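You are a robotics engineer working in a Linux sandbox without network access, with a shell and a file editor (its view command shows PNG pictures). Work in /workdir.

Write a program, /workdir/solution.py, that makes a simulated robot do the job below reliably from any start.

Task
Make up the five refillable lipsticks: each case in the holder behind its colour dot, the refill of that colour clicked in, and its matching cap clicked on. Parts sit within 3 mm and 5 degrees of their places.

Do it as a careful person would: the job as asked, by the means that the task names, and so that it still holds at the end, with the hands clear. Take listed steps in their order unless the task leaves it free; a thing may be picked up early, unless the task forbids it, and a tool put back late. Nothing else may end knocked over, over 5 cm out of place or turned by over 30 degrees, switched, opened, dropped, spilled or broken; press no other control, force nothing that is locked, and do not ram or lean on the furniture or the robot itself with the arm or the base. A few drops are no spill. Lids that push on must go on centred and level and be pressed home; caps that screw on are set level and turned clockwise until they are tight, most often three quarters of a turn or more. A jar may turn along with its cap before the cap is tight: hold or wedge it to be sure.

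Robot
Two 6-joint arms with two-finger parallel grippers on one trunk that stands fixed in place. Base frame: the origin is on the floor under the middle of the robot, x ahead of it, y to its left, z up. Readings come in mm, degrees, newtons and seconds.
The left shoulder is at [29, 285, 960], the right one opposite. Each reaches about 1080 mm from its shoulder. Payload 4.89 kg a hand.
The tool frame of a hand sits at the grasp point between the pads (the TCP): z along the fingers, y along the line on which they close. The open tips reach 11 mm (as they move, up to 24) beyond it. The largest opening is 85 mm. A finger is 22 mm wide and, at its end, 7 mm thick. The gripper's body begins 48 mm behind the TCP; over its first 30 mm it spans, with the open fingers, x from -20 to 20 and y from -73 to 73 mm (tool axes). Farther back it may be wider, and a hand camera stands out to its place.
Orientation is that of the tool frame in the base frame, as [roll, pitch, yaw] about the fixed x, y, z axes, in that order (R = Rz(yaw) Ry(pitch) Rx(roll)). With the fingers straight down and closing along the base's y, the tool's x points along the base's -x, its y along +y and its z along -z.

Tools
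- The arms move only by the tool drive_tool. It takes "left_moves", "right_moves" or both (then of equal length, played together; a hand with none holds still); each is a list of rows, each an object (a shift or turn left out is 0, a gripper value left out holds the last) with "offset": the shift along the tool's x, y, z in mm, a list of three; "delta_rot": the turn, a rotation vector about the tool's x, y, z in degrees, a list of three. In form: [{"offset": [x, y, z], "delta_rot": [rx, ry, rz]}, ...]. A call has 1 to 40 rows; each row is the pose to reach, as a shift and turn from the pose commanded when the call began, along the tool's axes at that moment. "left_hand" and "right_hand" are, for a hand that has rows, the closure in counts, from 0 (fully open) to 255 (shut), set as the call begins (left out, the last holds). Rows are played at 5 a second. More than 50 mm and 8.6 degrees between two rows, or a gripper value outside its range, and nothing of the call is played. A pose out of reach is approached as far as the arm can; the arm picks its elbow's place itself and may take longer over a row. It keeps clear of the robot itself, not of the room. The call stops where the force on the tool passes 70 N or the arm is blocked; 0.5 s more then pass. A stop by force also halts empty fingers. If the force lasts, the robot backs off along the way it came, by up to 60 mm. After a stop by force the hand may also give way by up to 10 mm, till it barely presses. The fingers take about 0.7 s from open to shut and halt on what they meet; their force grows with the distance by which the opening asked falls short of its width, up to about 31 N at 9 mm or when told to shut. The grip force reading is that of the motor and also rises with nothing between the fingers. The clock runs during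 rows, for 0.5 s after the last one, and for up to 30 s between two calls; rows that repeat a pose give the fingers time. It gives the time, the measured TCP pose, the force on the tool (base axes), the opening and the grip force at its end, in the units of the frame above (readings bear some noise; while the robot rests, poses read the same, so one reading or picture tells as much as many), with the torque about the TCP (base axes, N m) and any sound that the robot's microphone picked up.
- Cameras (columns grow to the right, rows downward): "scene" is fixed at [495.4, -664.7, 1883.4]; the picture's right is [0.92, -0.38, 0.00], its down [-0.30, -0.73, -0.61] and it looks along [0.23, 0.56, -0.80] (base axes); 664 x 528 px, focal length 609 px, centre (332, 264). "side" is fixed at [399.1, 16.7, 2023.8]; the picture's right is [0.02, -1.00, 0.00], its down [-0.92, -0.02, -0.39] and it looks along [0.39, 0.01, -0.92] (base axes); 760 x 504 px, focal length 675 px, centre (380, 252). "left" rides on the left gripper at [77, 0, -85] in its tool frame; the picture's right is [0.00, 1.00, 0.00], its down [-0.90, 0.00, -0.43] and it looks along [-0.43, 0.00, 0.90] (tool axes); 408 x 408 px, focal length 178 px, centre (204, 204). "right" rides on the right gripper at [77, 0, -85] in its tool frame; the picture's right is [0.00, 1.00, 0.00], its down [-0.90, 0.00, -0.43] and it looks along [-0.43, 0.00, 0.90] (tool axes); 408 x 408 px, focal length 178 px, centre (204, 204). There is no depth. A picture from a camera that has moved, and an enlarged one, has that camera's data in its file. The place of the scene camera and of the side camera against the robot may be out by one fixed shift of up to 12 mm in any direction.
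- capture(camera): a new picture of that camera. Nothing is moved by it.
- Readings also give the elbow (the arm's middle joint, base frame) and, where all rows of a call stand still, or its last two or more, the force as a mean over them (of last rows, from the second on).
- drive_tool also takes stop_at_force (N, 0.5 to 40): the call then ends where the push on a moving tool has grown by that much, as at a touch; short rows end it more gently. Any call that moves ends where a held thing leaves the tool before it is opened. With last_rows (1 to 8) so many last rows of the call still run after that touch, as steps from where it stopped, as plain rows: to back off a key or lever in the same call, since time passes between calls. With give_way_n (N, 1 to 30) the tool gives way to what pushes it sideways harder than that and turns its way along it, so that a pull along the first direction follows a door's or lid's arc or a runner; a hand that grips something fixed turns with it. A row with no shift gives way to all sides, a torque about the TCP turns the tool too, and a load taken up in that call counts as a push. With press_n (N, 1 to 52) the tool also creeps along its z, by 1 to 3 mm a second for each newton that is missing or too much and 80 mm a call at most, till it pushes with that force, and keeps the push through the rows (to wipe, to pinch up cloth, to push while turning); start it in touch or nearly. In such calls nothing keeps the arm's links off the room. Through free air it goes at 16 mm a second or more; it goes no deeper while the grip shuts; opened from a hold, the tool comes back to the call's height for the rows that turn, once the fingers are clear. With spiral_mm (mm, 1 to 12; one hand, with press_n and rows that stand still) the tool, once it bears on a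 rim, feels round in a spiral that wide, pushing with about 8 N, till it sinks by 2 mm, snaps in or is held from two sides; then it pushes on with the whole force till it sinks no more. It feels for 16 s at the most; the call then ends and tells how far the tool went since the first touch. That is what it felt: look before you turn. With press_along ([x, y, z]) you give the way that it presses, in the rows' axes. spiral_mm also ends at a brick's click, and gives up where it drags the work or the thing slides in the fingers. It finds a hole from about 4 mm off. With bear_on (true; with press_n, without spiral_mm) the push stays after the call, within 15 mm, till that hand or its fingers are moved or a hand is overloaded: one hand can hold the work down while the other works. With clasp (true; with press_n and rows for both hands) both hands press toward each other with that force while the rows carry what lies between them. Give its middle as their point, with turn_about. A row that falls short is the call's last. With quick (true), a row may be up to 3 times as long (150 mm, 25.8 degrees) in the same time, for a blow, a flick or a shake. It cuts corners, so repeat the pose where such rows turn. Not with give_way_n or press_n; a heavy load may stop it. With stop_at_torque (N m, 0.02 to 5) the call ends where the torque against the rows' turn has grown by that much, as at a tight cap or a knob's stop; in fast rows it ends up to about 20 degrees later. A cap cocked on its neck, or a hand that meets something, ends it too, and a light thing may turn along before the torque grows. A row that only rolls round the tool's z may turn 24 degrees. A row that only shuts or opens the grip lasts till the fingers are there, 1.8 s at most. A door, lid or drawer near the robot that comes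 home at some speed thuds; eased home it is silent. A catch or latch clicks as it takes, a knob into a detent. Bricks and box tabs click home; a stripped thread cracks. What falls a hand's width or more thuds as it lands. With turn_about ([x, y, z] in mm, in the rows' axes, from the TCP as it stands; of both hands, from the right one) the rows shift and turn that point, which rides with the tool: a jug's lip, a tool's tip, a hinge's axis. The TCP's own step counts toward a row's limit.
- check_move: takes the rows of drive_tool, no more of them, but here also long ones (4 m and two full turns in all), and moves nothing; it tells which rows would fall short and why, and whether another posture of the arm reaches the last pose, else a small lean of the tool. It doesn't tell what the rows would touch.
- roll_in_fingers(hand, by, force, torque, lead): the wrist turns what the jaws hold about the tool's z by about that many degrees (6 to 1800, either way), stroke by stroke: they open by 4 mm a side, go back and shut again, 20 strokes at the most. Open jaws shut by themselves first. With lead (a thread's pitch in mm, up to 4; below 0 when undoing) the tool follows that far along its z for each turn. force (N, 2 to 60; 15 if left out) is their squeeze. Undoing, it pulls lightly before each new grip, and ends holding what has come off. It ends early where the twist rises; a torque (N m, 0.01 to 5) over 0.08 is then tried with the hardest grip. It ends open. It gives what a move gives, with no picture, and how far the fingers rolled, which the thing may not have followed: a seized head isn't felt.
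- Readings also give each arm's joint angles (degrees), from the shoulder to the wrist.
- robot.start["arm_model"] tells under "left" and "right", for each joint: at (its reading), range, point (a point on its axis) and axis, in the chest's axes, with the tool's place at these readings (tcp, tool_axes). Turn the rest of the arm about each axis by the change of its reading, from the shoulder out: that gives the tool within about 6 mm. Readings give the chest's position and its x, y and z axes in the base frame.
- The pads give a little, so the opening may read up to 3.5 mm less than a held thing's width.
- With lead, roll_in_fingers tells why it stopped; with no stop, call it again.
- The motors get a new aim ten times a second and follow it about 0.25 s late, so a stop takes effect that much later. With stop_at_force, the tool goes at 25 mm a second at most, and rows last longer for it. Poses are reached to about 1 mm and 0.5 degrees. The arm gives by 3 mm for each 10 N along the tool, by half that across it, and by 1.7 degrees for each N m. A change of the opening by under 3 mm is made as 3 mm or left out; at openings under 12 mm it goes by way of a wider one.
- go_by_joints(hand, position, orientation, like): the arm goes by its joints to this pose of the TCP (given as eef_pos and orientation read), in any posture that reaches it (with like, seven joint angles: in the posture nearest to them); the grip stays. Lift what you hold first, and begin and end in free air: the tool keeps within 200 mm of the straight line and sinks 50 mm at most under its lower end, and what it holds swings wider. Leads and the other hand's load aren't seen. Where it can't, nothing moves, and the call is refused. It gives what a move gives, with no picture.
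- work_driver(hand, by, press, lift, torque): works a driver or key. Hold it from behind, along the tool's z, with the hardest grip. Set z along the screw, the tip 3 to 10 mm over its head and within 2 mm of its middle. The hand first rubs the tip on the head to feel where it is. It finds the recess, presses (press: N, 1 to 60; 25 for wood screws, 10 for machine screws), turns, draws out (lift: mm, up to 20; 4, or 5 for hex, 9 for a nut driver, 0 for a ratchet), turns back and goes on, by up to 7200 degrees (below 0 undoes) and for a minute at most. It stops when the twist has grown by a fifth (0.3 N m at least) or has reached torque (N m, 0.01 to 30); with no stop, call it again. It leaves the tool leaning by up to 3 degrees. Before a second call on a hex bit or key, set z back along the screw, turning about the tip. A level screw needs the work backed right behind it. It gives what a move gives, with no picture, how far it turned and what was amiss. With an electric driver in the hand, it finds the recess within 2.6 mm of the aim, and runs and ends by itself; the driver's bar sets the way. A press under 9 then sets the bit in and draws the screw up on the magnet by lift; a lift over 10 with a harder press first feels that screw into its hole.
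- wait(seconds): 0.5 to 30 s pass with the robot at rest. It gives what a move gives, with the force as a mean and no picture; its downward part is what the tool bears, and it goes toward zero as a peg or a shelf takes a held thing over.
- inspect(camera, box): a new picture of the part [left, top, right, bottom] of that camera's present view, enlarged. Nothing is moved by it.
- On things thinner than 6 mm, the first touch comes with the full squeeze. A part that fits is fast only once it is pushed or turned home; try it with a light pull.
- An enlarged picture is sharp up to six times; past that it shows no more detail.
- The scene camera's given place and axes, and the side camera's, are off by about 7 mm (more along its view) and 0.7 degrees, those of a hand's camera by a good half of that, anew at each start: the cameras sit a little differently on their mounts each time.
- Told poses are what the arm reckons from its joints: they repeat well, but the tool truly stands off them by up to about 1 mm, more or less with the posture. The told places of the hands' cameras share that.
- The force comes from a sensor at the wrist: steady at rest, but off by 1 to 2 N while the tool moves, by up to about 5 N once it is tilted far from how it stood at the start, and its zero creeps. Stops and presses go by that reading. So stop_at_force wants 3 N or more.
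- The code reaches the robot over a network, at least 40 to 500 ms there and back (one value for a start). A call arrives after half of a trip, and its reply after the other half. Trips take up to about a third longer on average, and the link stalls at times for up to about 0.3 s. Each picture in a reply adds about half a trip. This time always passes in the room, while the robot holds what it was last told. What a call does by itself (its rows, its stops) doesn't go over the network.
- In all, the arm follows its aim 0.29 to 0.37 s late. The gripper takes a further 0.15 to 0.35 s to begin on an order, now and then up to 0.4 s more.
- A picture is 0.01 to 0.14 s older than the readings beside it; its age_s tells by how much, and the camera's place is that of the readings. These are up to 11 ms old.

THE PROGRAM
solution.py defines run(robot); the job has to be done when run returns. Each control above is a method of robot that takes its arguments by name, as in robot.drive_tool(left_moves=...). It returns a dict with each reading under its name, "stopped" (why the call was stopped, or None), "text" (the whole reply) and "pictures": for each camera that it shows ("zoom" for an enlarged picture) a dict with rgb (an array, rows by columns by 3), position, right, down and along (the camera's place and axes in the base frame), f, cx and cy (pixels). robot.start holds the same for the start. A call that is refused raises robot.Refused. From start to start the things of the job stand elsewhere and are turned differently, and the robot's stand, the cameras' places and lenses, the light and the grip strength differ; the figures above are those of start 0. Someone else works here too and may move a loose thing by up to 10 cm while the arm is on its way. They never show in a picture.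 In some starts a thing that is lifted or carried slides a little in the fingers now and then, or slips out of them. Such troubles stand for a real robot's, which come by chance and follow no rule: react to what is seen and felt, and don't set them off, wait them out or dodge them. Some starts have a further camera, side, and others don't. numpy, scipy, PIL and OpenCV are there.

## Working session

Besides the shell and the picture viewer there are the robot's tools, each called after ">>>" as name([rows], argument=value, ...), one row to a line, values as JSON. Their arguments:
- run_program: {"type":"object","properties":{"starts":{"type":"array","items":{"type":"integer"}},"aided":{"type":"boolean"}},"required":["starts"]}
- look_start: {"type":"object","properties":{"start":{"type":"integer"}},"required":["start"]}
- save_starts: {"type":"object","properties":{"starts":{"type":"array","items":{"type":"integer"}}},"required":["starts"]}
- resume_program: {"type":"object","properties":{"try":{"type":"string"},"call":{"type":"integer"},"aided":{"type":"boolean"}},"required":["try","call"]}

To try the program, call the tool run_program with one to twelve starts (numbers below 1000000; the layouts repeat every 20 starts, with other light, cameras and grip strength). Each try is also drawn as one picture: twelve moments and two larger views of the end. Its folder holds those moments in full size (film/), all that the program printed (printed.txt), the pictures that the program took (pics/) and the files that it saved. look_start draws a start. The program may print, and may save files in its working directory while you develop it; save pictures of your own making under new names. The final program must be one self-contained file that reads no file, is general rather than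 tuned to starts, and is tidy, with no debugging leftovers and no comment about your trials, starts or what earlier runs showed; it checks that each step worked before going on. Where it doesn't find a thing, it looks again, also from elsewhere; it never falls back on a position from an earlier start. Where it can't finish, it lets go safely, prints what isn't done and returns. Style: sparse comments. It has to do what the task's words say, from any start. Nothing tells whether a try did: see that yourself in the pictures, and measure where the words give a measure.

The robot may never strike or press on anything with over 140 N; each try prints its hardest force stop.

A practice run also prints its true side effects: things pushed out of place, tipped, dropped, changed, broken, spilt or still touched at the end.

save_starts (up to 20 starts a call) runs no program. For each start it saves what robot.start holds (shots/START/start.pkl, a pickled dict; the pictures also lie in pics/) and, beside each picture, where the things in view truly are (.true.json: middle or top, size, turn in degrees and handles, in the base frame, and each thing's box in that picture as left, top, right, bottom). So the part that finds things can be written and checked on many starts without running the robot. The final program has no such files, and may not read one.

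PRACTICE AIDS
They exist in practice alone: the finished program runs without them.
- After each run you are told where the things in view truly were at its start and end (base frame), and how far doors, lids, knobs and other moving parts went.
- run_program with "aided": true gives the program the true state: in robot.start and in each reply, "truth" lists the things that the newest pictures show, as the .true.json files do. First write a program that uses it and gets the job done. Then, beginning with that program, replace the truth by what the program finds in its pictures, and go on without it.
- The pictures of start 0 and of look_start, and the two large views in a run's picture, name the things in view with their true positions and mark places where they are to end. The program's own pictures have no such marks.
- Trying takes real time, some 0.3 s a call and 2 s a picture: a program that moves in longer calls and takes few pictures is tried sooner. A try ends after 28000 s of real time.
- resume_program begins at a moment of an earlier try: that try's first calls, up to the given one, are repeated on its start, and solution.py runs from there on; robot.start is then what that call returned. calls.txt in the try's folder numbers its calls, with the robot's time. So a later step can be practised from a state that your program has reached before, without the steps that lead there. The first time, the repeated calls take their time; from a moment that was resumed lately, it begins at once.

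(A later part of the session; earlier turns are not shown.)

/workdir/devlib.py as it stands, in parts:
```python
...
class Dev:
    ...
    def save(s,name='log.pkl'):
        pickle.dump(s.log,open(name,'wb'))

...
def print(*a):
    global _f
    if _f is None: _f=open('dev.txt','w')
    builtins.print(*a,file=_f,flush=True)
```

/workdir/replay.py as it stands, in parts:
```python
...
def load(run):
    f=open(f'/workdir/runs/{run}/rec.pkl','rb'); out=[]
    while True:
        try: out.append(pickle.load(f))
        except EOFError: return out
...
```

```bash
cd /workdir; ls; diff solution.py v/sol023.py && echo same; wc -l solution.py; ls runs | tail -20
```

```text
__pycache__
build.py
colfit.py
colfit2.py
colfit3.py
colfit4.py
colrep.py
colset.py
colset2.py
crop.py
dbg.py
devlib.py
drops.py
dump015.py
dumpfirst.py
edit.py
ex.py
final.py
lg.sh
lip.py
mk.sh
mont.py
nl.sh
noise.py
noise2.py
pics
replay.py
runs
shots
snap.py
solution.py
src
start0
stocks.py
stub.py
sv.py
t1.py
t10.py
t11.py
t12.py
t13.py
t14.py
t15.py
t16.py
t17.py
t18.py
t19.py
t2.py
t20.py
t3.py
t4.py
t5.py
t6.py
t7.py
t8.py
t9.py
tplan.py
v
same
1562 solution.py
022_start0
022_start1
022_start14
022_start16
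022_start2
022_start4
022_start6
022_start7
023_start1000
023_start1001
023_start1002
023_start1003
023_start1004
023_start1005
023_start1006
023_start1007
023_start1008
023_start1009
023_start1010
023_start1011
```

View /workdir/v/a.png

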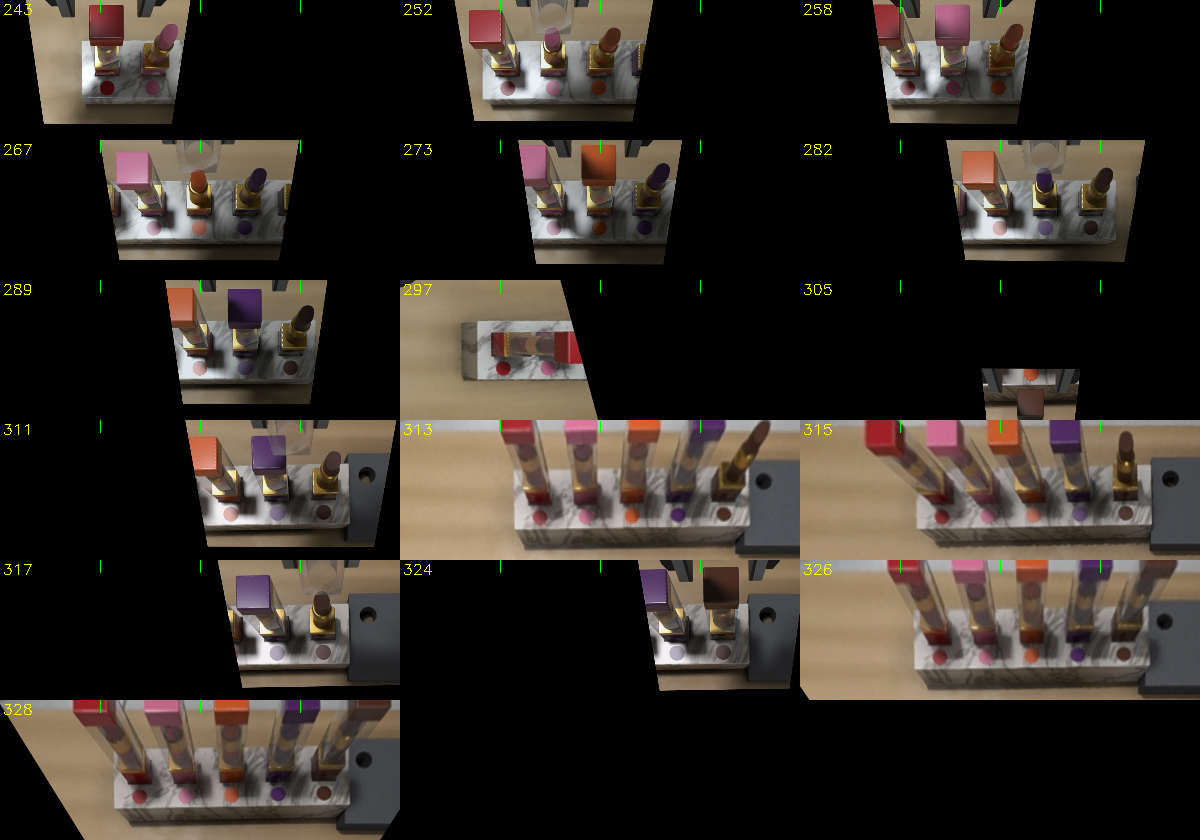

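```bash
cd /workdir; ls runs/023_start1008; sed -n 245,275p runs/023_start1008/calls.txt | cut -c1-330; ls runs/023_start1008/pics | awk -F_ '$1>=288 && $1<=313' | grep png; cat runs/023_start1008/printed.txt
```

```text
calls.txt
film
film.png
pics
printed.txt
solution.py
245 506.0 s drive_tool
246 507.4 s drive_tool
247 507.6 s inspect
248 511.0 s drive_tool
249 511.2 s inspect
250 512.5 s drive_tool
251 518.0 s drive_tool
252 519.7 s drive_tool
253 520.9 s drive_tool
254 522.6 s drive_tool
255 522.8 s inspect
256 526.6 s drive_tool
257 528.9 s drive_tool
258 530.4 s drive_tool
259 531.9 s drive_tool
260 535.5 s drive_tool
261 538.6 s drive_tool
262 538.8 s inspect
263 540.1 s drive_tool
264 545.6 s drive_tool
265 547.3 s drive_tool
266 548.5 s drive_tool
267 551.9 s drive_tool
268 552.0 s inspect
269 554.4 s drive_tool
270 554.5 s inspect
271 557.3 s drive_tool
272 557.5 s inspect
273 560.5 s drive_tool
274 560.6 s inspect
275 562.1 s drive_tool
289_zoom.png
291_zoom.png
297_zoom.png
305_zoom.png
311_zoom.png
313_zoom.png
All five lipsticks are made up.
```

```bash
cd /workdir; cat src/e_*.py src/f_*.py 2>/dev/null | head -600; ls src
```

```text
# The scene

# Each colour as it looks from above, and on a side that mirrors the board; 1 is the board's green.
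PALETTE = {'red': ((1.25, .3, .33), (.7, .35, .24)), 'pink': ((1.6, .85, 1.09), (.78, .44, .39)),
           'orange': ((1.65, .73, .36), (.92, .45, .23)), 'purple': ((.66, .35, .76), (.45, .3, .31)),
           'brown': ((.68, .42, .31), (.59, .43, .25))}


class Part:
    def __init__(self, kind, colour):
        self.kind, self.colour, self.model = kind, colour, MODELS[kind]
        self.pose = self.last_seen = None
        self.fitted = self.clicked = False
        self.tries = self.misses = self.searches = 0

    def lose(self, T):
        self.pose, self.fitted, self.last_seen = None, False, middle(self.kind, T)

    def __str__(self):
        return f'{self.colour} {self.kind}'


def ball(centre, radius):
    return centre + radius * np.vstack([np.eye(3), -np.eye(3)])


def middle(kind, T):
    return place(T, UP * LENGTH[kind] / 2)


def tints(views, model, T):
    """The colour of each well seen face, relative to the board's brightness, and how far that face looks up."""
    skin = model.skin[model.paint == COLOUR]
    points, normals = place(T, skin[:, :3]), skin[:, 3:6] @ T[:3, :3].T
    faces = np.abs(skin[:, 3:6]).argmax(1) * 2 + (skin[:, 3:6].sum(1) > 0)
    found = []
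    for view in views:
        pixels, depth = view.project(points)
        seen = view.shows(pixels, depth) & ((unit(view.eye - points) * normals).sum(1) > .25)
        wood = view.rgb[..., 1][view.maps[WOOD] > .9]
        level = np.percentile(wood, 70) if len(wood) > 2000 else .7 * np.percentile(view.rgb[..., 1], 80)
        for face in np.unique(faces[seen]):
            samples = view.rgb[view.index(pixels[seen & (faces == face)])]
            if len(samples) > 3:
                found.append(np.r_[np.median(samples, 0) / level, normals[seen & (faces == face), 2].mean()])
    return np.reshape(found, (-1, 4))


def colour_costs(samples):
    """How badly each colour of the palette explains the samples, given any shade and glare."""
    trials = grid(np.linspace(0, 1.2, 9), np.linspace(-1.2, .4, 17), np.r_[0, np.geomspace(.004, 1, 14)])
    mirror, shade, glare = trials.T
    rgb, upward = samples[:, :3], samples[:, 3:] > .5
    oddness = np.where(upward, 6 * shade ** 2 + 4 * np.sqrt(glare) + 4 * mirror, 12 * (shade + .8 * (1 - mirror)) ** 2 + 40 * glare)
    mirror, shade, glare = trials.T[..., None]
    costs = {}
    for colour, (top, flank) in PALETTE.items():
        looks = ((np.exp(shade) * np.power(top, 1 - mirror) * np.power(flank, mirror)) ** 2.2 + glare) ** (1 / 2.2)
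        error = np.linalg.norm(rgb[:, None] - looks, axis=-1) / (.02 * rgb.max(1, keepdims=True) + .005)
        costs[colour] = np.log1p((error ** 2 + oddness).min(1)).mean() if len(samples) else 2.
    return costs


def attitudes(kind):
    """The ways a part can rest, as poses about its middle, each with the height of that middle."""
    centred = shift(z=-LENGTH[kind] / 2)
    ends = [0] if kind == 'refill' else [0, 180]
    ways = [(LENGTH[kind] / 2, [turn(z=a) @ turn(y=end) @ centred for a in range(0, 1 if kind == 'refill' else 90, 10)])
            for end in ends]
    return ways + [(WIDTH[kind] / 2, [turn(z=a) @ turn(y=90) @ centred for a in range(0, 360, 10)])]


RESTING, SEATED, LEANING = (3, 3, .3, .2, .2, 8), (1.5, 1.5, .5, 1, 1, 2), (3, 3, 3, 8, 8, 8)
LEAST_MERIT, FAIR_MERIT, SURE_MERIT = 9, 22, {'case': 40, 'refill': 24, 'cap': 28}


def judge(views, kind, T, freedom=RESTING):
    """Fits a part to the views; gives the weight of the evidence for it, per view, and its pose."""
    T, support = align(views, MODELS[kind], T, freedom)
    good, seen = np.ravel(paint_score(views, MODELS[kind], [T]))
    coloured = paint_score(views, MODELS[kind], [T], only=COLOUR)[0].item()
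    edges, paint = (support - .35).sum(), (good - .4 * seen) / 15
    return min(edges + paint, 3 * edges, coloured / 2) / len(views), T


def track(view, part, hold):
    """The pose in the tool frame of a held part; only plain evidence counts as a slide or a swing between the pads."""
    view.depth, fits = view.fingers, []
    pad, axes = view.tool @ shift(z=TIP - 8), turn(z=yaw_of(view.tool @ DOWN))[:3, :3]
    for sag, swing in product((0, -3, 3, 6, 9, 12, 15), (0, -5, 5, -12, 12, -20, 20)):
        guess = shift(z=-sag) @ pad @ turn(y=swing) @ inv(pad) @ view.tool @ hold
        T, support = align([view], part.model, guess, (.3, .7, 3, .4, 4 if swing else .5, .4), axes)
        fits.append(((support - .35).sum() - 3 * bool(sag) - 12 * bool(swing), inv(view.tool) @ T))
    merit, seen = max(fits, key=lambda fit: fit[0])
    slide, swing = middle(part.kind, seen) - middle(part.kind, hold), rotvec(seen @ inv(hold))[1]
    trace('track', str(part), fits[0][0], merit, slide, swing)
    if merit < 2:
        return hold
    if abs(swing) > 3:
        return seen
    return shift(*(slide if np.hypot(slide[0], slide[2]) > 1.5 else slide * [0, 1, 0])) @ hold


def overlap(kind, T, other_kind, U):
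    core = place(T, np.linspace(4, LENGTH[kind] - 4, 8)[:, None] * UP)
    return min(solid.distance(core).min() for solid in MODELS[other_kind].at(U)) < 3


class Scene:
    """Where the kit and its parts are, as far as is known."""

    def __init__(self, board):
        self.board, self.holder = board, board @ shift(z=HOLDER_HEIGHT)
        self.pockets = {}
        self.parts = {(kind, colour): Part(kind, colour) for kind in KINDS for colour in PALETTE}

    @property
    def table(self):
        return self.board[2, 3] - BOARD_THICKNESS

    def furniture(self):
        table = Solid.prism(square(400, 900), -60, -BOARD_THICKNESS).at(self.board)
        return [table] + MODELS['board'].at(self.board) + MODELS['holder'].at(self.holder)

    def part_solids(self, but=()):
        return [solid for part in self.parts.values() if part.pose is not None and part not in but
                for solid in part.model.at(part.pose)]

    def ground(self, points):
        top = self.table
        for solid in self.furniture()[1:]:
            over = solid.distance(points * [1, 1, 0] + solid.middle * UP) < 0
            top = np.where(over, np.maximum(top, solid.high[2]), top)
        return top

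    def seat(self, part):
        return self.holder @ shift(POCKET_X, self.pockets[part.colour], SEAT[part.kind])

    def stack(self, colour):
        return [self.parts[kind, colour] for kind in KINDS]

    def cover(self, view, but=()):
        """Tells the view what may hide the parts in `but`."""
        view.depth = np.minimum(view.fingers, view.render(self.furniture()[2:] + self.part_solids(but)))

    def locate_holder(self, view, spread, level=False):
        """The holder's pose as this view alone has it, or None; with level, its height is taken as known."""
        T, model = self.holder, MODELS['holder']
        view.depth = np.minimum(view.fingers, view.render(self.part_solids()))
        while spread > 1:
            near = np.linspace(-spread, spread, 2 * min(int(spread / 3) + 2, 12) + 1)
            poses = [T @ turn(z=a * spread) for a in (-.2, -.1, 0, .1, .2)]
            T = best_pose([view], model, poses, grid(near, near, [0] if level else [-spread / 2, 0, spread / 2]))[0]
            spread /= 4
        guesses = [self.holder] + [T @ shift(y=y) for y in ([0] if level else POCKET_Y)]
        T, support = max((align([view], model, guess, (3, 3, .5 if level else 5, .3, .3, 2)) for guess in guesses),
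                         key=lambda fit: (fit[1] - .35).sum())
        fill = best_pose([view], model, [T], np.zeros((1, 3)))[2]
        trace('holder', (T - self.holder)[:3, 3], yaw_of(T) - yaw_of(self.holder), support.mean(), len(support), fill)
        return T if support.mean() > .45 and fill > .6 else None

    def move_holder(self, T):
        T = shift(T[0, 3], T[1, 3], self.holder[2, 3]) @ turn(z=yaw_of(T))
        for part in self.parts.values():
            if part.fitted:
                part.pose = T @ inv(self.holder) @ part.pose
        self.holder = T

    def follow_holder(self, view):
        """Takes up a small shift of the holder; gives whether the view shows it near its known place."""
        T = self.locate_holder(view, 8, level=True)
        if T is not None:
            self.move_holder(T)
        return T is not None

    def clearance(self, points, obstacles):
        low, high = points.min(0) - 25, points.max(0) + 25
        near = [solid for solid in obstacles if (solid.high > low).all() and (solid.low < high).all()]
        return min((solid.distance(points).min() for solid in near), default=25)

    def hand_clearance(self, tool, gap, obstacles):
        """Least distance from the hand to the obstacles and to the shelf of other things behind the board."""
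        local = gripper_points(round(gap))
        x, y, z = place(inv(self.board) @ tool, local[local[:, 2] < -45]).T
        beyond = np.max([x - 260, np.abs(y) - 520, np.minimum(x - 165, -180 - y)], 0)
        clutter = np.minimum(np.maximum(105 - x, z - 55), np.maximum(-beyond, z - 150))
        return min(self.clearance(place(tool, local), obstacles), clutter.min() + 10)

    def refind(self, view, part, freedom=RESTING):
        """The pose of a part that is about where it was thought to be, or None."""
        self.cover(view, [part])
        merit, T = max((judge([view], part.kind, shift(x, y) @ part.pose, freedom)
                        for x, y in ((0, 0), (3, 0), (-3, 0), (0, 3), (0, -3))), key=lambda fit: fit[0])
        trace('refind', str(part), merit, (T - part.pose)[:3, 3], rotvec(T @ inv(part.pose)))
        return T if merit > LEAST_MERIT else None

    def shows_seated(self, view, part):
        part.pose = self.seat(part)
        seen = self.refind(view, part, SEATED)
        return seen is not None and tilt_of(seen) < 5 and np.linalg.norm(middle(part.kind, seen) - middle(part.kind, part.pose)) < 4.5

    def blank(self, views, solids):
        """Takes the colour dots and the solids out of the views' evidence."""
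        dots = [Solid.prism(circle(8, DOT_X, y), -1, .5).at(self.holder) for y in POCKET_Y]
        for view in views:
            view.depth[np.isfinite(view.render(dots + solids))] = 0

    def guesses(self, views, centre, radius, kinds):
        """Resting poses that may fit what the views show near the centre."""
        sweep = Sweep(views, centre, radius)
        spots = sweep.inner(sweep.spots)
        ground = self.ground(spots)
        within = (place(inv(self.board), spots)[..., 0] < 170) & (np.linalg.norm((spots - centre)[..., :2], axis=-1) < 1.2 * radius)
        for kind in kinds:
            for (height, poses), floor in product(attitudes(kind), np.unique(ground)):
                feet = [floor]
                if height > HALF + 1 and floor > self.board[2, 3] + 1:
                    feet.append(floor + SEAT[kind] if floor > self.holder[2, 3] - 1 else self.board[2, 3])
                for foot in feet:
                    placed = [shift(z=foot + height) @ T for T in poses]
                    for T in sweep.peaks(MODELS[kind], placed, within & (ground == floor), 8):
                        yield kind, T

    def resting_parts(self, views, centre, radius, kinds):
        for view in views:
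            self.cover(view)
        self.blank(views, self.part_solids())
        queue = [(*judge(views, kind, T), kind) for kind, T in self.guesses(views, centre, radius, kinds)]
        found = []
        while queue:
            queue.sort(key=lambda guess: guess[0])
            _, T, kind = queue.pop()
            merit, T = judge(views, kind, T)
            if merit < LEAST_MERIT or any(overlap(kind, T, *other[:2]) for other in found):
                continue
            if queue and merit < .9 * queue[-1][0]:
                queue.append((merit, T, kind))
                continue
            found.append((kind, T, colour_costs(tints(views, MODELS[kind], T)), merit))
            self.blank(views, MODELS[kind].at(T))
        return found

    def leaning_parts(self, views, centre, radius, kinds, known):
        """Parts that rest on other things, at any angle; known lists (kind, pose) of those already placed."""
        parts = [solid for kind, T in known for solid in MODELS[kind].at(T)]
        for view in views:
            view.depth = np.minimum(view.fingers, view.render(self.furniture()[2:] + parts))
        self.blank(views, [])
        x, y, _ = place(inv(self.board), centre)
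        axes = np.arange(x - radius, min(x + radius, 145), 4), np.arange(y - radius, y + radius, 4), np.arange(-6, 110, 4)
        tumbler, fits, found = Tumbler(views, centre), [], []
        for spot in colour_spots(views, parts, place(self.board, np.stack(np.meshgrid(*axes), -1))):
            fits += [(*judge(views, kind, T, LEANING), kind) for kind in kinds for T in tumbler.fits(MODELS[kind], spot)]
        for merit, T, kind in sorted(fits, key=lambda fit: -fit[0]):
            points = place(T, MODELS[kind].edges[:, :3])
            borne = self.clearance(points, self.furniture() + parts) < 4 and self.clearance(points, self.furniture()[:2]) > -4
            if merit > FAIR_MERIT and borne and not any(overlap(kind, T, *other[:2]) for other in known + found):
                found.append((kind, T, colour_costs(tints(views, MODELS[kind], T)), merit))
        return found

    def detect(self, views, centre, radius):
        """Finds the loose parts near the centre; gives (kind, pose, colour costs, merit) for each."""
        kinds = [kind for kind in KINDS if not all(self.parts[kind, colour].fitted for colour in PALETTE)]
        found = self.resting_parts(views, centre, radius, kinds)
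        known = [(part.kind, part.pose) for part in self.parts.values() if part.pose is not None]
        known += [(kind, T) for kind, T, _, merit in found if merit > SURE_MERIT[kind]]
        if kinds := [kind for kind in kinds if sum(k == kind for k, _ in known) < len(PALETTE)]:
            for leaning in self.leaning_parts(views, centre, radius, kinds, known):
                trace('leaning', leaning[0], middle(*leaning[:2]).round(), round(tilt_of(leaning[1])), leaning[3])
                clashes = [overlap(*other[:2], *leaning[:2]) for other in found]
                if all(leaning[3] > 1.2 * other[3] for other, clash in zip(found, clashes) if clash):
                    found = [other for other, clash in zip(found, clashes) if not clash] + [leaning]
        return found

    def take_stock(self, views, centre, radius):
        """Checks the loose parts known to be near the centre, and puts names to the others that show there."""
        unsure = [part for part in self.parts.values() if not part.fitted]
        for part in unsure[:]:
            if part.pose is not None and np.linalg.norm((part.pose[:3, 3] - centre)[:2]) < radius:
                for view in views:
                    self.cover(view, [part])
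                merit, T = judge(views, part.kind, part.pose)
                if merit > SURE_MERIT[part.kind]:
                    part.pose = T
                    unsure.remove(part)
                else:
                    part.lose(part.pose)
        found = self.detect(views, centre, radius)
        for kind in KINDS:
            sightings = [(T, costs, min(merit / FAIR_MERIT, 1)) for k, T, costs, merit in found if k == kind]
            parts = [part for part in unsure if part.kind == kind]
            table = [[costs[part.colour] - 2.5 * trust + (part.pose is not None) for part in parts] for _, costs, trust in sightings]
            for row, column in zip(*linear_sum_assignment(np.reshape(table, (len(sightings), len(parts))))):
                (T, costs, trust), part = sightings[row], parts[column]
                doubt = costs[part.colour] - min(costs.values())
                trace('found', str(part), middle(kind, T).round(1), round(tilt_of(T)), trust, doubt, np.diff(sorted(costs.values()))[0])
                if doubt < 1.5 * trust and (part.pose is None or trust == 1):
                    part.pose, part.searches = T, 0


# Planning

TIPS_AT = {'case': 20, 'refill': 31, 'cap': 24}  # how far from a part's foot the finger tips hold it
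MOST_LEAN = {'case': 21, 'refill': 36, 'cap': 21}  # of the hand, while it fits a part
HOVER = 55


@cache
def grasps(kind):
    """Tool poses in a part's frame, and for each a cost for a poor hold."""
    rolls, found = range(0, 360, 15 if kind == 'refill' else 90), []
    pitches = [0] + [sign * pitch for pitch in (10, 20, 28, 35, 45, 55, 75, 90, 105, 135) for sign in (1, -1)]
    for roll, pitch, deeper, along in product(rolls, pitches, (-3, 0, 1.5, 3, 6), (0, 7, 13, -10)):
        bite = deeper * abs(np.sin(np.radians(pitch))) + 11 * abs(np.cos(np.radians(pitch)))  # of the pads past the axis
        if deeper <= abs(pitch) / 7 and (along == 0 or deeper == 6 and kind != 'case') and (kind != 'refill' or bite > 1.4):
            tool = turn(z=roll) @ shift(z=TIPS_AT[kind] + along) @ turn(y=pitch) @ DOWN @ shift(z=deeper - TIP)
            found.append((tool, 3 * abs(deeper - min(abs(pitch) / 10, 6)) + 5 * abs(along)))
    if kind != 'refill':
        for roll, end, pitch, aside in product(rolls, (90, -90), (0, 10, -10, 20, -20), (0, 4, -4, 7, -7)):
            tool = turn(z=roll) @ shift(z=LENGTH[kind] / 2) @ turn(x=end) @ turn(y=pitch) @ DOWN @ shift(aside, 0, 5 - TIP)
            found.append((tool, 100 + aside ** 2 / 2))
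    return tuple(map(np.array, zip(*found)))


def span(kind, grasp):
    return LENGTH[kind] if abs(grasp[2, 1]) > .7 else WIDTH[kind]


def backed_off(tool, distance):
    """The pose that far up along the faces of the pads."""
    return shift(*distance * unit(UP - tool[:3, 1] * tool[2, 1])) @ tool


def heading(way):
    return np.degrees(np.arctan2(way[..., 1], way[..., 0]))


def strain(arm, tool):
    """Grows as the hand leans, turns its camera away from the robot, or works far from its shoulder."""
    reach = tool[..., :3, 3] - arm.base
    return lean_of(tool) + abs(wrap(yaw_of(tool @ DOWN) - heading(reach) / 3)) / 8 + np.linalg.norm(reach, axis=-1) / 40


class Planner:
    """Finds the next carry for a part: to its seat, or to a spot where it can be taken a better way."""

    def __init__(self, scene, arms, part):
        self.scene, self.arms, self.part = scene, arms, part
        self.obstacles = scene.furniture() + scene.part_solids([part])
        self.checked = {}

    def room(self, tool, width):
        for margin, extra in ((12, 0), (7, 8)):
            room = min(self.scene.hand_clearance(backed_off(tool, z), width + margin, self.obstacles) for z in (0, 20, 45))
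            yield (extra + 10 * max(0, 4 - room), width + margin) if room > 1.5 else (np.inf, 0)

    def crowding(self, arm, T, grasp):
        """A cost for the lack of room to grasp the part at that pose, and the opening to use there (0 if none will do)."""
        tool = T @ grasp
        key = tool.round(2).tobytes()
        if key not in self.checked:
            self.checked[key] = min(self.room(tool, span(self.part.kind, grasp)))
        if (arm, key) not in self.checked:
            reached = (arm.solve(backed_off(tool, z), self.scene.table) is not None for z in (HOVER + 12, 0))
            self.checked[arm, key] = self.checked[key] if self.checked[key][1] and all(reached) else (np.inf, 0)
        return self.checked[arm, key]

    def from_above(self, T, most_lean=56):
        """The grasps that come at the part from above when it has that pose, and their costs."""
        holds, poor = grasps(self.part.kind)
        askew = np.abs((T @ holds)[:, 2, 1])
        keep = (askew < .6) & (lean_of(T @ holds) < most_lean)
        return holds[keep], (poor + 100 * askew)[keep]

    def carry(self, start, targets, most_lean=56):
        """The best (arm, grasp, target) that takes the part from the start to one of the (target, cost), or None."""
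        holds, poor = self.from_above(start)
        options = []
        for arm, (target, extra) in product(self.arms, targets):
            ends = target @ holds
            costs = poor + extra + strain(arm, start @ holds) + 1.2 * strain(arm, ends)
            level = (np.abs(ends[:, 2, 1]) < .15) & (lean_of(ends) < most_lean)
            options += [(cost, arm, grasp, target) for cost, grasp in zip(costs[level], holds[level])]
        best, least = None, np.inf
        for cost, arm, grasp, target in sorted(options, key=lambda option: option[0]):
            for T in (start, target):
                if cost < least:
                    cost += self.crowding(arm, T, grasp)[0]
            if cost < least:
                best, least = (arm, grasp, target), cost
        return best

    def direct(self, start):
        seat = self.scene.seat(self.part)
        loose = [part for part in self.scene.parts.values() if part.pose is not None and not part.fitted]
        blocked = any(overlap(self.part.kind, seat, part.kind, part.pose) for part in loose if part is not self.part)
        if blocked or abs(wrap(tilt_of(start), 90)) > 4:
            return None
        if self.part.kind == 'refill':
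            seats = [(shift(*seat[:3, 3]) @ turn(z=yaw_of(start) + a), 60 * (a != 0)) for a in range(0, 360, 30)]
        else:
            seats = [(seat @ turn(z=a), 0) for a in range(0, 360, 90)]
        return self.carry(start, seats, MOST_LEAN[self.part.kind])

    def spots(self, near):
        """Free places on the board, the handiest first."""
        scene, seat = self.scene, self.scene.seat(self.part)[:3, 3]
        spots = place(scene.board, np.vstack([grid([-62], np.arange(-90, 331, 60), [0]), grid([-10], [190, 250, 310], [0])]))
        free = [spot for spot in spots if scene.clearance(ball(spot + 16 * UP, 10), self.obstacles[2:]) > 20]
        return sorted(free, key=lambda spot: np.linalg.norm(spot - near) + 1.5 * np.linalg.norm(spot - seat))[:6]

    def standing(self, spot, turned=0):
        yaw = yaw_of(self.scene.holder) + turned
        return [(shift(*spot) @ turn(z=yaw + a), 0) for a in range(0, 360, 30 if self.part.kind == 'refill' else 90)]

    def lying(self, spot, yaw):
        kind = self.part.kind
        T = shift(*spot + UP * WIDTH[kind] / 2) @ turn(z=yaw) @ turn(y=90) @ shift(z=-LENGTH[kind] / 2)
        clear = self.scene.clearance(place(T, self.part.model.edges[:, :3]), self.obstacles[2:]) > 8
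        return [(T @ turn(z=a), 0) for a in range(0, 360, 15 if kind == 'refill' else 90) if clear]

    def staged(self, start):
        if not any(self.crowding(arm, start, grasp)[1] for grasp in self.from_above(start)[0] for arm in self.arms):
            return None
        spots = self.spots(start[:3, 3])
        useful = [targets for spot in spots if self.direct((targets := self.standing(spot))[0][0])]
        for targets in useful:
            if step := self.carry(start, targets):
                return step
        for spot, yaw in product(spots, (180, 150, 210, 120, 240, 90, 270)):
            targets = self.lying(spot, yaw)
            if targets and any(self.carry(targets[0][0], onward) for onward in useful[:2]):
                if step := self.carry(start, targets):
                    return step
        return None

    def awkwardness(self, T):
        """The cost of the best steep grasp that there would be room for at that pose; high if there is none."""
        holds, poor = self.from_above(T, 22)
        least = 160
        for k, arm in product(np.argsort(poor), self.arms):
            if poor[k] < least:
                least = min(least, poor[k] + self.crowding(arm, T, holds[k])[0])
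        return least

    def strokes(self, start):
        """Ways to shift the part into the open: (cost, spot for the fingertips, stroke, whether it is rolled)."""
        scene, refill = self.scene, self.part.kind == 'refill'
        points = place(start, self.part.model.edges[:, :3])
        axis = heading(start[:3, 2 if abs(start[2, 2]) < .9 else 0])
        askew = wrap(axis - yaw_of(scene.holder), 90)
        for angle in (0, 90, 180, 270):
            rolled = refill and angle in (90, 270)
            way, side = turn(z=axis + angle - (askew if abs(askew) < 20 and not rolled else 0))[:3, :2].T
            rear = points[points @ way < (points @ way).min() + 3].mean(0)
            rear[2] = points[:, 2].min() + 4
            for distance in (28,) if rolled else (12, 18, 25, 35, 50, 65, 85, 115, 150):
                if scene.clearance(points + distance * way, self.obstacles) < -3:
                    break
                end = shift(*distance * way) @ start
                awkward, outward = self.awkwardness(end), abs((inv(scene.board) @ end)[0, 3])
                if rolled:
                    yield awkward + outward, place(start, 22 * UP) + 5 * way + 8 * UP, 32 * way, True
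                    break
                cost = 2 * awkward + outward + distance + 100 * (refill and angle == 180)  # spare the bullet
                for aside in (0, 4, -4, 7, -7):
                    yield cost + abs(aside), rear - 19 * way + aside * side, (distance + 8) * way, False

    def nudge(self, start):
        """For a hemmed-in part: (arm, pose of the shut fingers, stroke, whether it is rolled), or None."""
        scene, best, least = self.scene, None, np.inf
        for cost, spot, stroke, rolled in sorted(self.strokes(start), key=lambda stroke: stroke[0]):
            for a, lean in product(range(0, 360, 180 if rolled else 90), (0, 7, 14, 26, 38)) if cost + 20 < least else ():
                tool = shift(*spot + lean / 6 * UP) @ turn(y=-lean) @ upright_tool(heading(stroke) + a) @ shift(z=-TIP)
                path = [shift(*s) @ tool for s in (HOVER * UP, 20 * UP, *np.outer(np.linspace(0, 1, 6), stroke))]
                room = min(scene.hand_clearance(T, SHUT, self.obstacles) for T in path)
                for arm in self.arms:
                    total = cost + strain(arm, tool) + 8 * max(0, 4 - room)
                    if room > .8 and total < least and all(arm.solve(path[k], scene.table) is not None for k in (0, -1)):
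                        best, least = (arm, tool, stroke, rolled), total
        return best

    def resting_place(self, arm):
        """Where the arm can put down what it holds, as it holds it."""
        options = []
        for rank, spot in enumerate(self.spots(arm.tool[:3, 3])):
            targets = [T for turned in (0, 30, 60) for T, _ in self.standing(spot, turned)]
            targets += [T for yaw in range(0, 360, 30) for T, _ in self.lying(spot, yaw)]
            options += [(strain(arm, T @ inv(arm.hold)) + 3 * rank, T) for T in targets]
        for _, T in sorted(options, key=lambda option: option[0])[:60]:
            if self.crowding(arm, T, inv(arm.hold))[1]:
                return T
        return None
a_base.py
b_kit.py
c_view.py
d_arm.py
e_scene.py
f_plan.py
g_job.py
```

```bash
cd /workdir; ls runs/023_start1008/film; python3 - <<'E'
import json,numpy as np
from PIL import Image
ims=[]
for n in (291,297,305,311):
    d=json.load(open(f'runs/023_start1008/pics/{n}_zoom.json'))
    print(n,{k:(np.round(v,2).tolist() if not isinstance(v,str) else v) for k,v in d.items() if k in('position','right','down','along','camera')})
    ims.append(Image.open(f'runs/023_start1008/pics/{n}_zoom.png').convert('RGB'))
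w=600
ims=[i.resize((w,int(i.height*w/i.width))) for i in ims]
H=max(i.height for i in ims)
o=Image.new('RGB',(2*w,2*H))
for k,i in enumerate(ims): o.paste(i,(k%2*w,k//2*H))
o.save('v/b.png')
E
cat src/g_job.py
```

```text
00_0s.png
01_23s.png
02_48s.png
03_84s.png
04_112s.png
05_142s.png
06_193s.png
07_243s.png
08_310s.png
09_386s.png
10_480s.png
11_584s.png
291 {'position': [774.6, 220.6, 968.0], 'right': [-0.07, 1.0, -0.0], 'down': [0.98, 0.07, -0.17], 'along': [-0.17, -0.01, -0.99]}
297 {'position': [772.7, 219.9, 1018.6], 'right': [-0.08, 1.0, 0.0], 'down': [0.98, 0.08, -0.16], 'along': [-0.16, -0.01, -0.99]}
305 {'position': [614.8, -90.1, 954.6], 'right': [0.0, 1.0, 0.0], 'down': [0.9, -0.0, 0.43], 'along': [0.43, 0.0, -0.9]}
311 {'position': [683.7, -152.9, 1012.7], 'right': [0.0, 1.0, 0.01], 'down': [0.9, -0.0, 0.43], 'along': [0.43, 0.01, -0.9]}


# The job

ENTRY = {'case': 15, 'refill': 22, 'cap': 24}  # how far above its seat a part meets the rim that it has to pass
CLEAR_OF = {'case': 15, 'refill': 22, 'cap': 44}  # and how far above it the part is free of all
MOST_TRIES, MOST_SEARCHES = 8, 9


class Job:
    def __init__(self, robot):
        self.robot = robot
        self.arms = [Arm(robot, side) for side in HANDS]
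        self.scene = None

    def travel(self, arm, goal, gap=None):
        for other in self.arms:
            if other is not arm and np.linalg.norm((other.tool - other.parking)[:3, 3]) > 20:
                self.follow(other, other.parking)
        self.follow(arm, goal, gap)

    def follow(self, arm, goal, gap=None):
        """Goes to the goal over whatever stands between, no higher than it has to."""
        scene, start, width = self.scene, arm.tool, max(arm.gap, gap or 0)
        obstacles = scene.furniture() + scene.part_solids([arm.load])

        def free(tool):
            load = arm.load and place(shift(z=-10) @ tool @ arm.hold, arm.load.model.edges[::3, :3])
            return scene.hand_clearance(tool, width, obstacles) > 10 and (load is None or scene.clearance(load, obstacles) > 8)

        for height in min(start[2, 3], goal[2, 3]) + np.arange(0, 200, 10):
            ends = [shift(z=max(0, height - T[2, 3])) @ T for T in (start, goal)]
            if all(map(free, ends[:1] + arm.line(*ends, step=20))):
                break
        stops = [T for T, end in zip(ends, (start, goal)) if T[2, 3] > end[2, 3]] + [goal]
        if stopped := arm.go(*stops, gap=gap, step=30 if arm.load else 45):
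            raise Retry(stopped)

    def look_from(self, arm, target, radius, yaw, lean, slant, distance):
        """Looks at the target from about that side; the pose is drawn toward the shoulder till it is in reach."""
        tool = arm.view_pose(target, yaw, lean, slant, distance)
        inward = unit((arm.base - tool[:3, 3]) * [1, 1, 0])
        obstacles = self.scene.furniture() + self.scene.part_solids()
        while self.scene.hand_clearance(tool, OPEN, obstacles) < 20:
            tool = shift(z=10) @ tool
        for back in range(0, 151, 25):
            goal = shift(*back * inward) @ tool
            if arm.solve(shift(z=20) @ goal, self.scene.table) is not None:
                self.travel(arm, goal, None if arm.load else OPEN)
                return arm.look(ball(target, radius))
        return None

    def nearest_arm(self, point):
        return min(self.arms, key=lambda arm: np.linalg.norm(arm.base - point))

    def find_kit(self):
        pictures = list(self.robot.start['pictures'].values())
        for _ in range(3):
            board = find_board([View(picture, grey_balance(picture['rgb'])) for picture in pictures])
            if board is not None:
                self.scene = Scene(board)
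                return
            for arm in self.arms:
                arm.go(arm.parking @ turn(y=20), gap=OPEN)
            pictures = [self.robot.capture(camera=name)['pictures'][name] for name in ('scene',) + HANDS]
        raise Retry('the kit was not found')

    def find_holder(self, arm, spread):
        scene = self.scene
        for yaw, distance in ((0, 300), (35, 340), (-35, 380)):
            view = self.look_from(arm, scene.holder[:3, 3], 220, yaw, 25, 13, distance)
            holder = view and scene.locate_holder(view, spread)
            if holder is not None:
                return shift(*holder[:3, 3]) @ turn(z=yaw_of(holder))
            spread = 110
        raise Retry('the holder was not found')

    def calibrate(self, arm):
        """Finds how the hand's camera really sits, from several views of the holder; gives the holder's pose."""
        scene, sightings = self.scene, []
        side = np.sign(arm.base[1])
        marks = MODELS['holder'].edges[::15, :3]
        for yaw, lean, slant in ((0, 35, 15), (0, 0, 5), (60, 0, 10), (130, 0, 10), (120, -25, 10), (0, -10, 10),
                                 (-60, 0, 10), (-70, 25, 15), (60, 25, 15)):
            if len(sightings) >= 7:
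                break
            view = self.look_from(arm, place(scene.holder, (0, 25 * side, 0)), 125, yaw * side, lean, slant, 195)
            holder = view and scene.locate_holder(view, 24)
            if holder is not None:
                seen = marks[view.shows(*view.project(place(holder, marks)))]
                sightings.append((view, seen, unit(place(inv(view.camera) @ holder, seen))))
        if len(sightings) < 4:
            raise Retry('the holder was not seen well enough')

        def unpack(x):
            return shift(*x[:3]) @ turn(*x[3:6]), shift(*x[6:9]) @ turn(z=x[9])

        def misfit(x):
            fix, holder = unpack(x)
            errors = [200 * (unit(place(inv(view.told @ fix) @ holder, seen)) - rays) for view, seen, rays in sightings]
            return np.r_[np.vstack(errors).ravel(), x[:3] / 5, x[3:6] * 2]

        guess = np.r_[np.zeros(6), scene.holder[:3, 3], yaw_of(scene.holder)]
        fit = least_squares(misfit, guess, loss='soft_l1', f_scale=.4)
        trace('calibrate', arm.side, fit.x, fit.fun.std(), len(sightings))
        if np.median(np.abs(fit.fun)) > .6:
            raise Retry('the views of the holder disagree')
        arm.fix, holder = unpack(fit.x)
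        views = [view for view, *_ in sightings]
        wood = np.vstack([view.rgb[(view.maps[WOOD] > .5) & (view.raw.max(-1) < 250) & (view.raw.min(-1) > 50)] for view in views])
        arm.cast = arm.cast * np.median(wood / wood[:, 1:2], 0) / WOOD_TINT
        for view in views:
            view.camera = view.told @ arm.fix
            view.balance(arm.cast)
        return holder, views

    def read_dots(self, views):
        dot = Model(2.5).patch(circle(6), 0, UP, COLOUR)
        samples = [tints(views, dot, self.scene.holder @ shift(DOT_X, y)) for y in POCKET_Y]
        trace('dots', samples)
        _, colours = linear_sum_assignment([list(colour_costs(s).values()) for s in samples])
        self.scene.pockets = {list(PALETTE)[k]: y for k, y in zip(colours, POCKET_Y)}

    def set_up(self):
        self.find_kit()
        scene = self.scene
        first, second = sorted(self.arms, key=lambda arm: np.linalg.norm(arm.base - scene.holder[:3, 3]))
        for arm in self.arms:
            self.follow(arm, arm.parking, OPEN)
        scene.holder = self.find_holder(first, 48)
        scene.board = scene.holder @ shift(z=-HOLDER_HEIGHT)
        scene.holder, views = self.calibrate(first)
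        scene.board = scene.holder @ shift(z=-HOLDER_HEIGHT)
        self.read_dots(views)
        holder, _ = self.calibrate(second)
        second.offset = shift(*(scene.holder - holder)[:3, 3])

    def survey(self, centre, turned=0):
        """Looks over the area about the centre and takes stock of the loose parts in it."""
        arm = self.nearest_arm(centre)
        views = [self.look_from(arm, centre, 175, heading(centre - arm.base) / 2 + turned + yaw, lean, slant, 260)
                 for yaw, lean, slant in ((35, 25, 13), (0, 0, 8), (-35, 25, 13))]
        trace('views', views)
        if any(views):
            self.scene.take_stock([view for view in views if view], centre, 170)

    def search(self, part):
        """Looks for a part where it was last seen, then farther and farther away."""
        scene, side = self.scene, -1 if part.kind == 'refill' else 1
        areas = place(scene.board, [(0, 265 * side, 20), (0, 0, 20), (0, -265 * side, 20),
                                    (-200, 0, 0), (-200, 280, 0), (-200, -280, 0), (0, 450 * side, 0)])
        near = areas[0] if part.last_seen is None else np.r_[part.last_seen[:2], areas[0, 2]]
        areas = [near, near] + sorted(areas, key=lambda area: np.linalg.norm(area - near))
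        part.searches += 1
        self.survey(areas[part.searches - 1], turned=0 if part.searches == 1 else 40 * (-1) ** part.searches)

    def pick(self, arm, part, grasp, gap):
        self.travel(arm, backed_off(part.pose @ grasp, HOVER), gap)
        seen = self.scene.refind(arm.look(ball(middle(part.kind, part.pose), 45)), part)
        if seen is None:
            part.lose(part.pose)
            raise Retry(f'the {part} is no longer where it was')
        if part.kind == 'refill' and tilt_of(seen) < 10:
            seen[:3, :3] = part.pose[:3, :3]
        part.pose, part.misses, tool = seen, part.misses + 1, seen @ grasp
        arm.go(backed_off(tool, HOVER - 12))
        if arm.lower(tool) > 4:
            part.lose(seen)
            raise Retry(f'the fingers met something on their way to the {part}')
        arm.grip(SHUT)
        trace('gripped', str(part), arm.gap, (arm.tool - tool)[:3, 3])
        if abs(arm.gap - span(part.kind, grasp)) > 2.5:
            arm.grip(gap)
            part.lose(seen)
            raise Retry(f'the {part} was not gripped')
        slack = (inv(tool) @ arm.tool)[:3, 3]
        arm.load, arm.hold = part, shift(-slack[0], 0, -slack[2]) @ inv(grasp)
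        part.pose, part.misses = None, 0

    def aim(self, arm, target, seated):
        """Hovers with the held part over the target and sights both; gives the tool pose that joins them."""
        scene, part = self.scene, arm.load
        on_holder = inv(scene.holder) @ target
        for _ in range(4):
            self.travel(arm, shift(z=22 + CLEAR_OF[part.kind] * seated) @ target @ inv(arm.hold))
            view = arm.look(np.vstack([ball(middle(part.kind, arm.tool @ arm.hold), 40), ball(target[:3, 3] + 15 * UP, 60)]))
            trace('inhand', arm, view, part)
            before, arm.hold = arm.hold, track(view, part, arm.hold)
            view.fingers = np.minimum(view.fingers, view.render(part.model.at(view.tool @ arm.hold)))
            found = not seated or scene.follow_holder(view)
            if not found:
                scene.move_holder(self.find_holder(arm, 110))
            if seated:
                target = scene.holder @ on_holder
            tool = target @ inv(arm.hold)
            slid, swung = np.linalg.norm((arm.hold - before)[[0, 2], 3]) > 1, tilt_of(inv(before) @ arm.hold) > 1
            if (slid or swung) and not Planner(scene, self.arms, part).crowding(arm, target, inv(arm.hold))[1]:
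                break
            if found and not swung:
                return tool
        raise Retry(f'the {part} could not be lined up')

    def insert(self, arm, seat):
        """Lowers the held part into its seat; gives whether it got past the rim."""
        kind = arm.load.kind
        tool = self.aim(arm, seat, True)
        arm.go(shift(z=CLEAR_OF[kind] + 6) @ tool)
        arm.heard = ''
        short = arm.lower(shift(z=-2) @ tool) - 2
        trace('lowered', kind, short, (arm.tool - tool)[:2, 3])
        if abs(short - ENTRY[kind]) < 6:
            arm.press(8, spiral_mm=3)
            short = (arm.tool - tool)[2, 3]
            trace('spiral', kind, short, (arm.tool - tool)[:2, 3])
        if short > ENTRY[kind] - 6:
            arm.rise(CLEAR_OF[kind] + 22 - short)
            return False
        return True

    def press_home(self, arm):
        part = arm.load
        if part.kind == 'case':
            return arm.press(6)
        for force in (18, 20, 24):
            if 'snap' not in arm.heard:
                before = arm.tool  # dev
                arm.press(force, rows=5)
                trace('pressed', force, arm.heard, (arm.tool - before)[:3, 3])
        part.clicked |= 'snap' in arm.heard

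    def let_go(self, arm):
        part, arm.load = arm.load, None
        part.pose = arm.tool @ arm.hold
        gap = Planner(self.scene, self.arms, part).crowding(arm, shift(z=2) @ part.pose, inv(arm.hold))[1]
        arm.grip(gap or arm.gap + 7)
        trace('opened', (arm.tool @ arm.hold - part.pose)[:3, 3])
        arm.rise(HOVER)

    def set_down(self, arm, target):
        part = arm.load
        tool = self.aim(arm, target, False)
        arm.go(shift(z=8) @ tool)
        short = arm.lower(shift(z=-4) @ tool, 3.5) - 4
        trace('set down', str(part), short)
        self.let_go(arm)
        part.pose = target
        if short > 4:
            part.lose(target)

    def move(self, planner, arm, grasp, target):
        scene, part = self.scene, planner.part
        seat, start = scene.seat(part), part.pose
        trace('MOVE', str(part), arm.side, 'lean', round(lean_of(start @ grasp)), round(lean_of(target @ grasp)), 'yaw', round(yaw_of(start @ grasp @ DOWN)), round(yaw_of(target @ grasp @ DOWN)), 'to', target[:3, 3].round(), round(tilt_of(target)))
        part.tries += 1
        self.pick(arm, part, grasp, planner.crowding(arm, start, grasp)[1])
        arm.heard = ''
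        if np.linalg.norm((start - seat)[:3, 3]) > 4:
            arm.rise(max(scene.ground(start[:3, 3]) - start[2, 3], 0) + 25)
            if np.linalg.norm((target - seat)[:3, 3]) > 1:
                return self.set_down(arm, target)
            relative = inv(scene.holder) @ target
            if not any(self.insert(arm, scene.holder @ relative) for _ in range(3)):
                raise Retry(f'the {part} did not go in')
        self.press_home(arm)
        self.let_go(arm)
        part.pose, part.fitted = scene.seat(part), True
        view = arm.look(ball(middle(part.kind, part.pose), 60))
        if not (scene.follow_holder(view) and scene.shows_seated(view, part)):
            self.check([part.colour])
        if part.fitted and part.kind != 'case' and not part.clicked:
            part.fitted = False
            raise Retry(f'the {part} did not click')
        for upper in scene.stack(part.colour):
            if part.fitted and upper.clicked:
                upper.pose, upper.fitted = scene.seat(upper), True

    def nudge(self, part, arm, tool, stroke, rolled):
        """Pushes a part along with the shut fingertips, or rolls it under them in strokes that grow."""
        trace('NUDGE', str(part), arm.side, tool[:3, 3], yaw_of(tool @ DOWN), lean_of(tool), stroke, rolled)
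        part.tries, part.misses = part.tries + 1, 0
        self.travel(arm, shift(z=30) @ tool, SHUT)
        part.lose(part.pose)
        if rolled:
            for share in (.25, .5, 1):
                arm.go(shift(z=6) @ tool)
                if not 1 < arm.lower(shift(z=-8) @ tool, 3) < 12:
                    break
                trace('touched', (arm.tool - tool)[:3, 3])
                arm.press(4, int(20 * share), share * stroke)
                trace('rolled', (arm.tool - tool)[:3, 3])
                arm.rise(6)
        elif arm.lower(tool) < 3:
            arm.go(shift(*stroke) @ tool, step=3, stop_at_force=6)
            trace('pushed', (arm.tool - tool)[:3, 3])
            arm.go(shift(*-5 * unit(stroke)) @ arm.tool)
        arm.rise(HOVER)

    def advance(self, parts):
        """Takes one step with one of the parts; those that have strayed onto or against the holder come first."""
        for part in parts:
            if part.pose is None:
                return self.search(part)
        holder, = MODELS['holder'].at(self.scene.holder)
        strays = [part for part in parts if holder.distance(middle(part.kind, part.pose) * [1, 1, 0] + holder.middle * UP) < 22]
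        for group in (strays, sorted(set(parts) - set(strays), key=lambda part: (tilt_of(part.pose) > 20, parts.index(part)))):
            planners = [Planner(self.scene, self.arms, part) for part in group]
            for plan, planner in product((Planner.direct, Planner.staged), planners):
                if planner.part.misses < 2 and (step := plan(planner, planner.part.pose)):
                    return self.move(planner, *step)
            for planner in planners:
                if step := planner.nudge(planner.part.pose):
                    return self.nudge(planner.part, *step)
        for part in parts:
            part.tries, part.misses = part.tries + 2, 0
            part.lose(part.pose)
        raise Retry('no way was found to take the remaining parts')

    def free_hands(self):
        """Puts down whatever is held, gently, and lifts the hands out of the work."""
        for arm in self.arms:
            with suppress(Retry):
                if arm.load and (target := Planner(self.scene, self.arms, arm.load).resting_place(arm)) is not None:
                    self.travel(arm, shift(z=25) @ target @ inv(arm.hold))
            with suppress(Retry):
                if part := arm.load:
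                    arm.lower(shift(z=self.scene.table + TIP - arm.tool[2, 3]) @ arm.tool, 3.5)
                    self.let_go(arm)
                    part.lose(part.pose)
            with suppress(Retry):
                if arm.tool[2, 3] < self.scene.board[2, 3] + 130:
                    arm.rise(HOVER)

    def pending(self, kind):
        parts = self.scene.parts
        return [part for part in parts.values() if part.kind == kind and not part.fitted
                and part.tries < MOST_TRIES and part.searches < MOST_SEARCHES
                and all(parts[earlier, part.colour].fitted for earlier in KINDS[:KINDS.index(kind)])]

    def check(self, colours):
        """Looks at the topmost fitted part of each colour, and gives up those that are not in their seats."""
        scene = self.scene
        arm = self.nearest_arm(scene.holder[:3, 3])
        scene.move_holder(self.find_holder(arm, 24))
        doubtful = [fitted[-1] for colour in colours if (fitted := [part for part in scene.stack(colour) if part.fitted])]
        for yaw in (0, 30, -30):
            if doubtful and (view := self.look_from(arm, scene.holder[:3, 3] + 35 * UP, 130, yaw, 25, 15, 210)):
                scene.follow_holder(view)
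                doubtful = [part for part in doubtful if not scene.shows_seated(view, part)]
        for top in doubtful:
            print(f'The {top} is not in its seat.')
            for part in scene.stack(top.colour):
                if part is top or part.fitted and top.clicked:
                    part.lose(part.pose)

    def attempt(self, step, *arguments):
        try:
            step(*arguments)
        except Retry as trouble:
            print('Trouble:', trouble)
            if self.scene:
                self.free_hands()
            return False
        return True

    def work(self):
        if not any(self.attempt(self.set_up) for _ in range(3)):
            return ['the kit could not be located']
        for y in (-265, 265):
            self.attempt(self.survey, place(self.scene.board, (0, y, 20)))
        return self.assemble()

    def assemble(self):
        """Fits all cases, then the refills, then the caps; goes round again as long as that gets further."""
        parts, best = self.scene.parts.values(), 0
        while True:
            for kind in KINDS:
                while pending := self.pending(kind):
                    if not self.attempt(self.advance, pending) and kind != 'case':
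                        self.attempt(self.check, PALETTE)
            self.attempt(self.check, PALETTE)
            count = sum(part.fitted for part in parts)
            if count == len(parts) or count <= best:
                break
            best = count
            for part in parts:
                part.tries = part.searches = 0
        for arm in self.arms:
            self.attempt(self.follow, arm, arm.parking, OPEN)
        return [f'the {part} is not fitted' for part in parts if not part.fitted]


def trace(*what):
    pass


def run(robot):
    undone = Job(robot).work()
    print('Not done: ' + '; '.join(undone) if undone else 'All five lipsticks are made up.')
```

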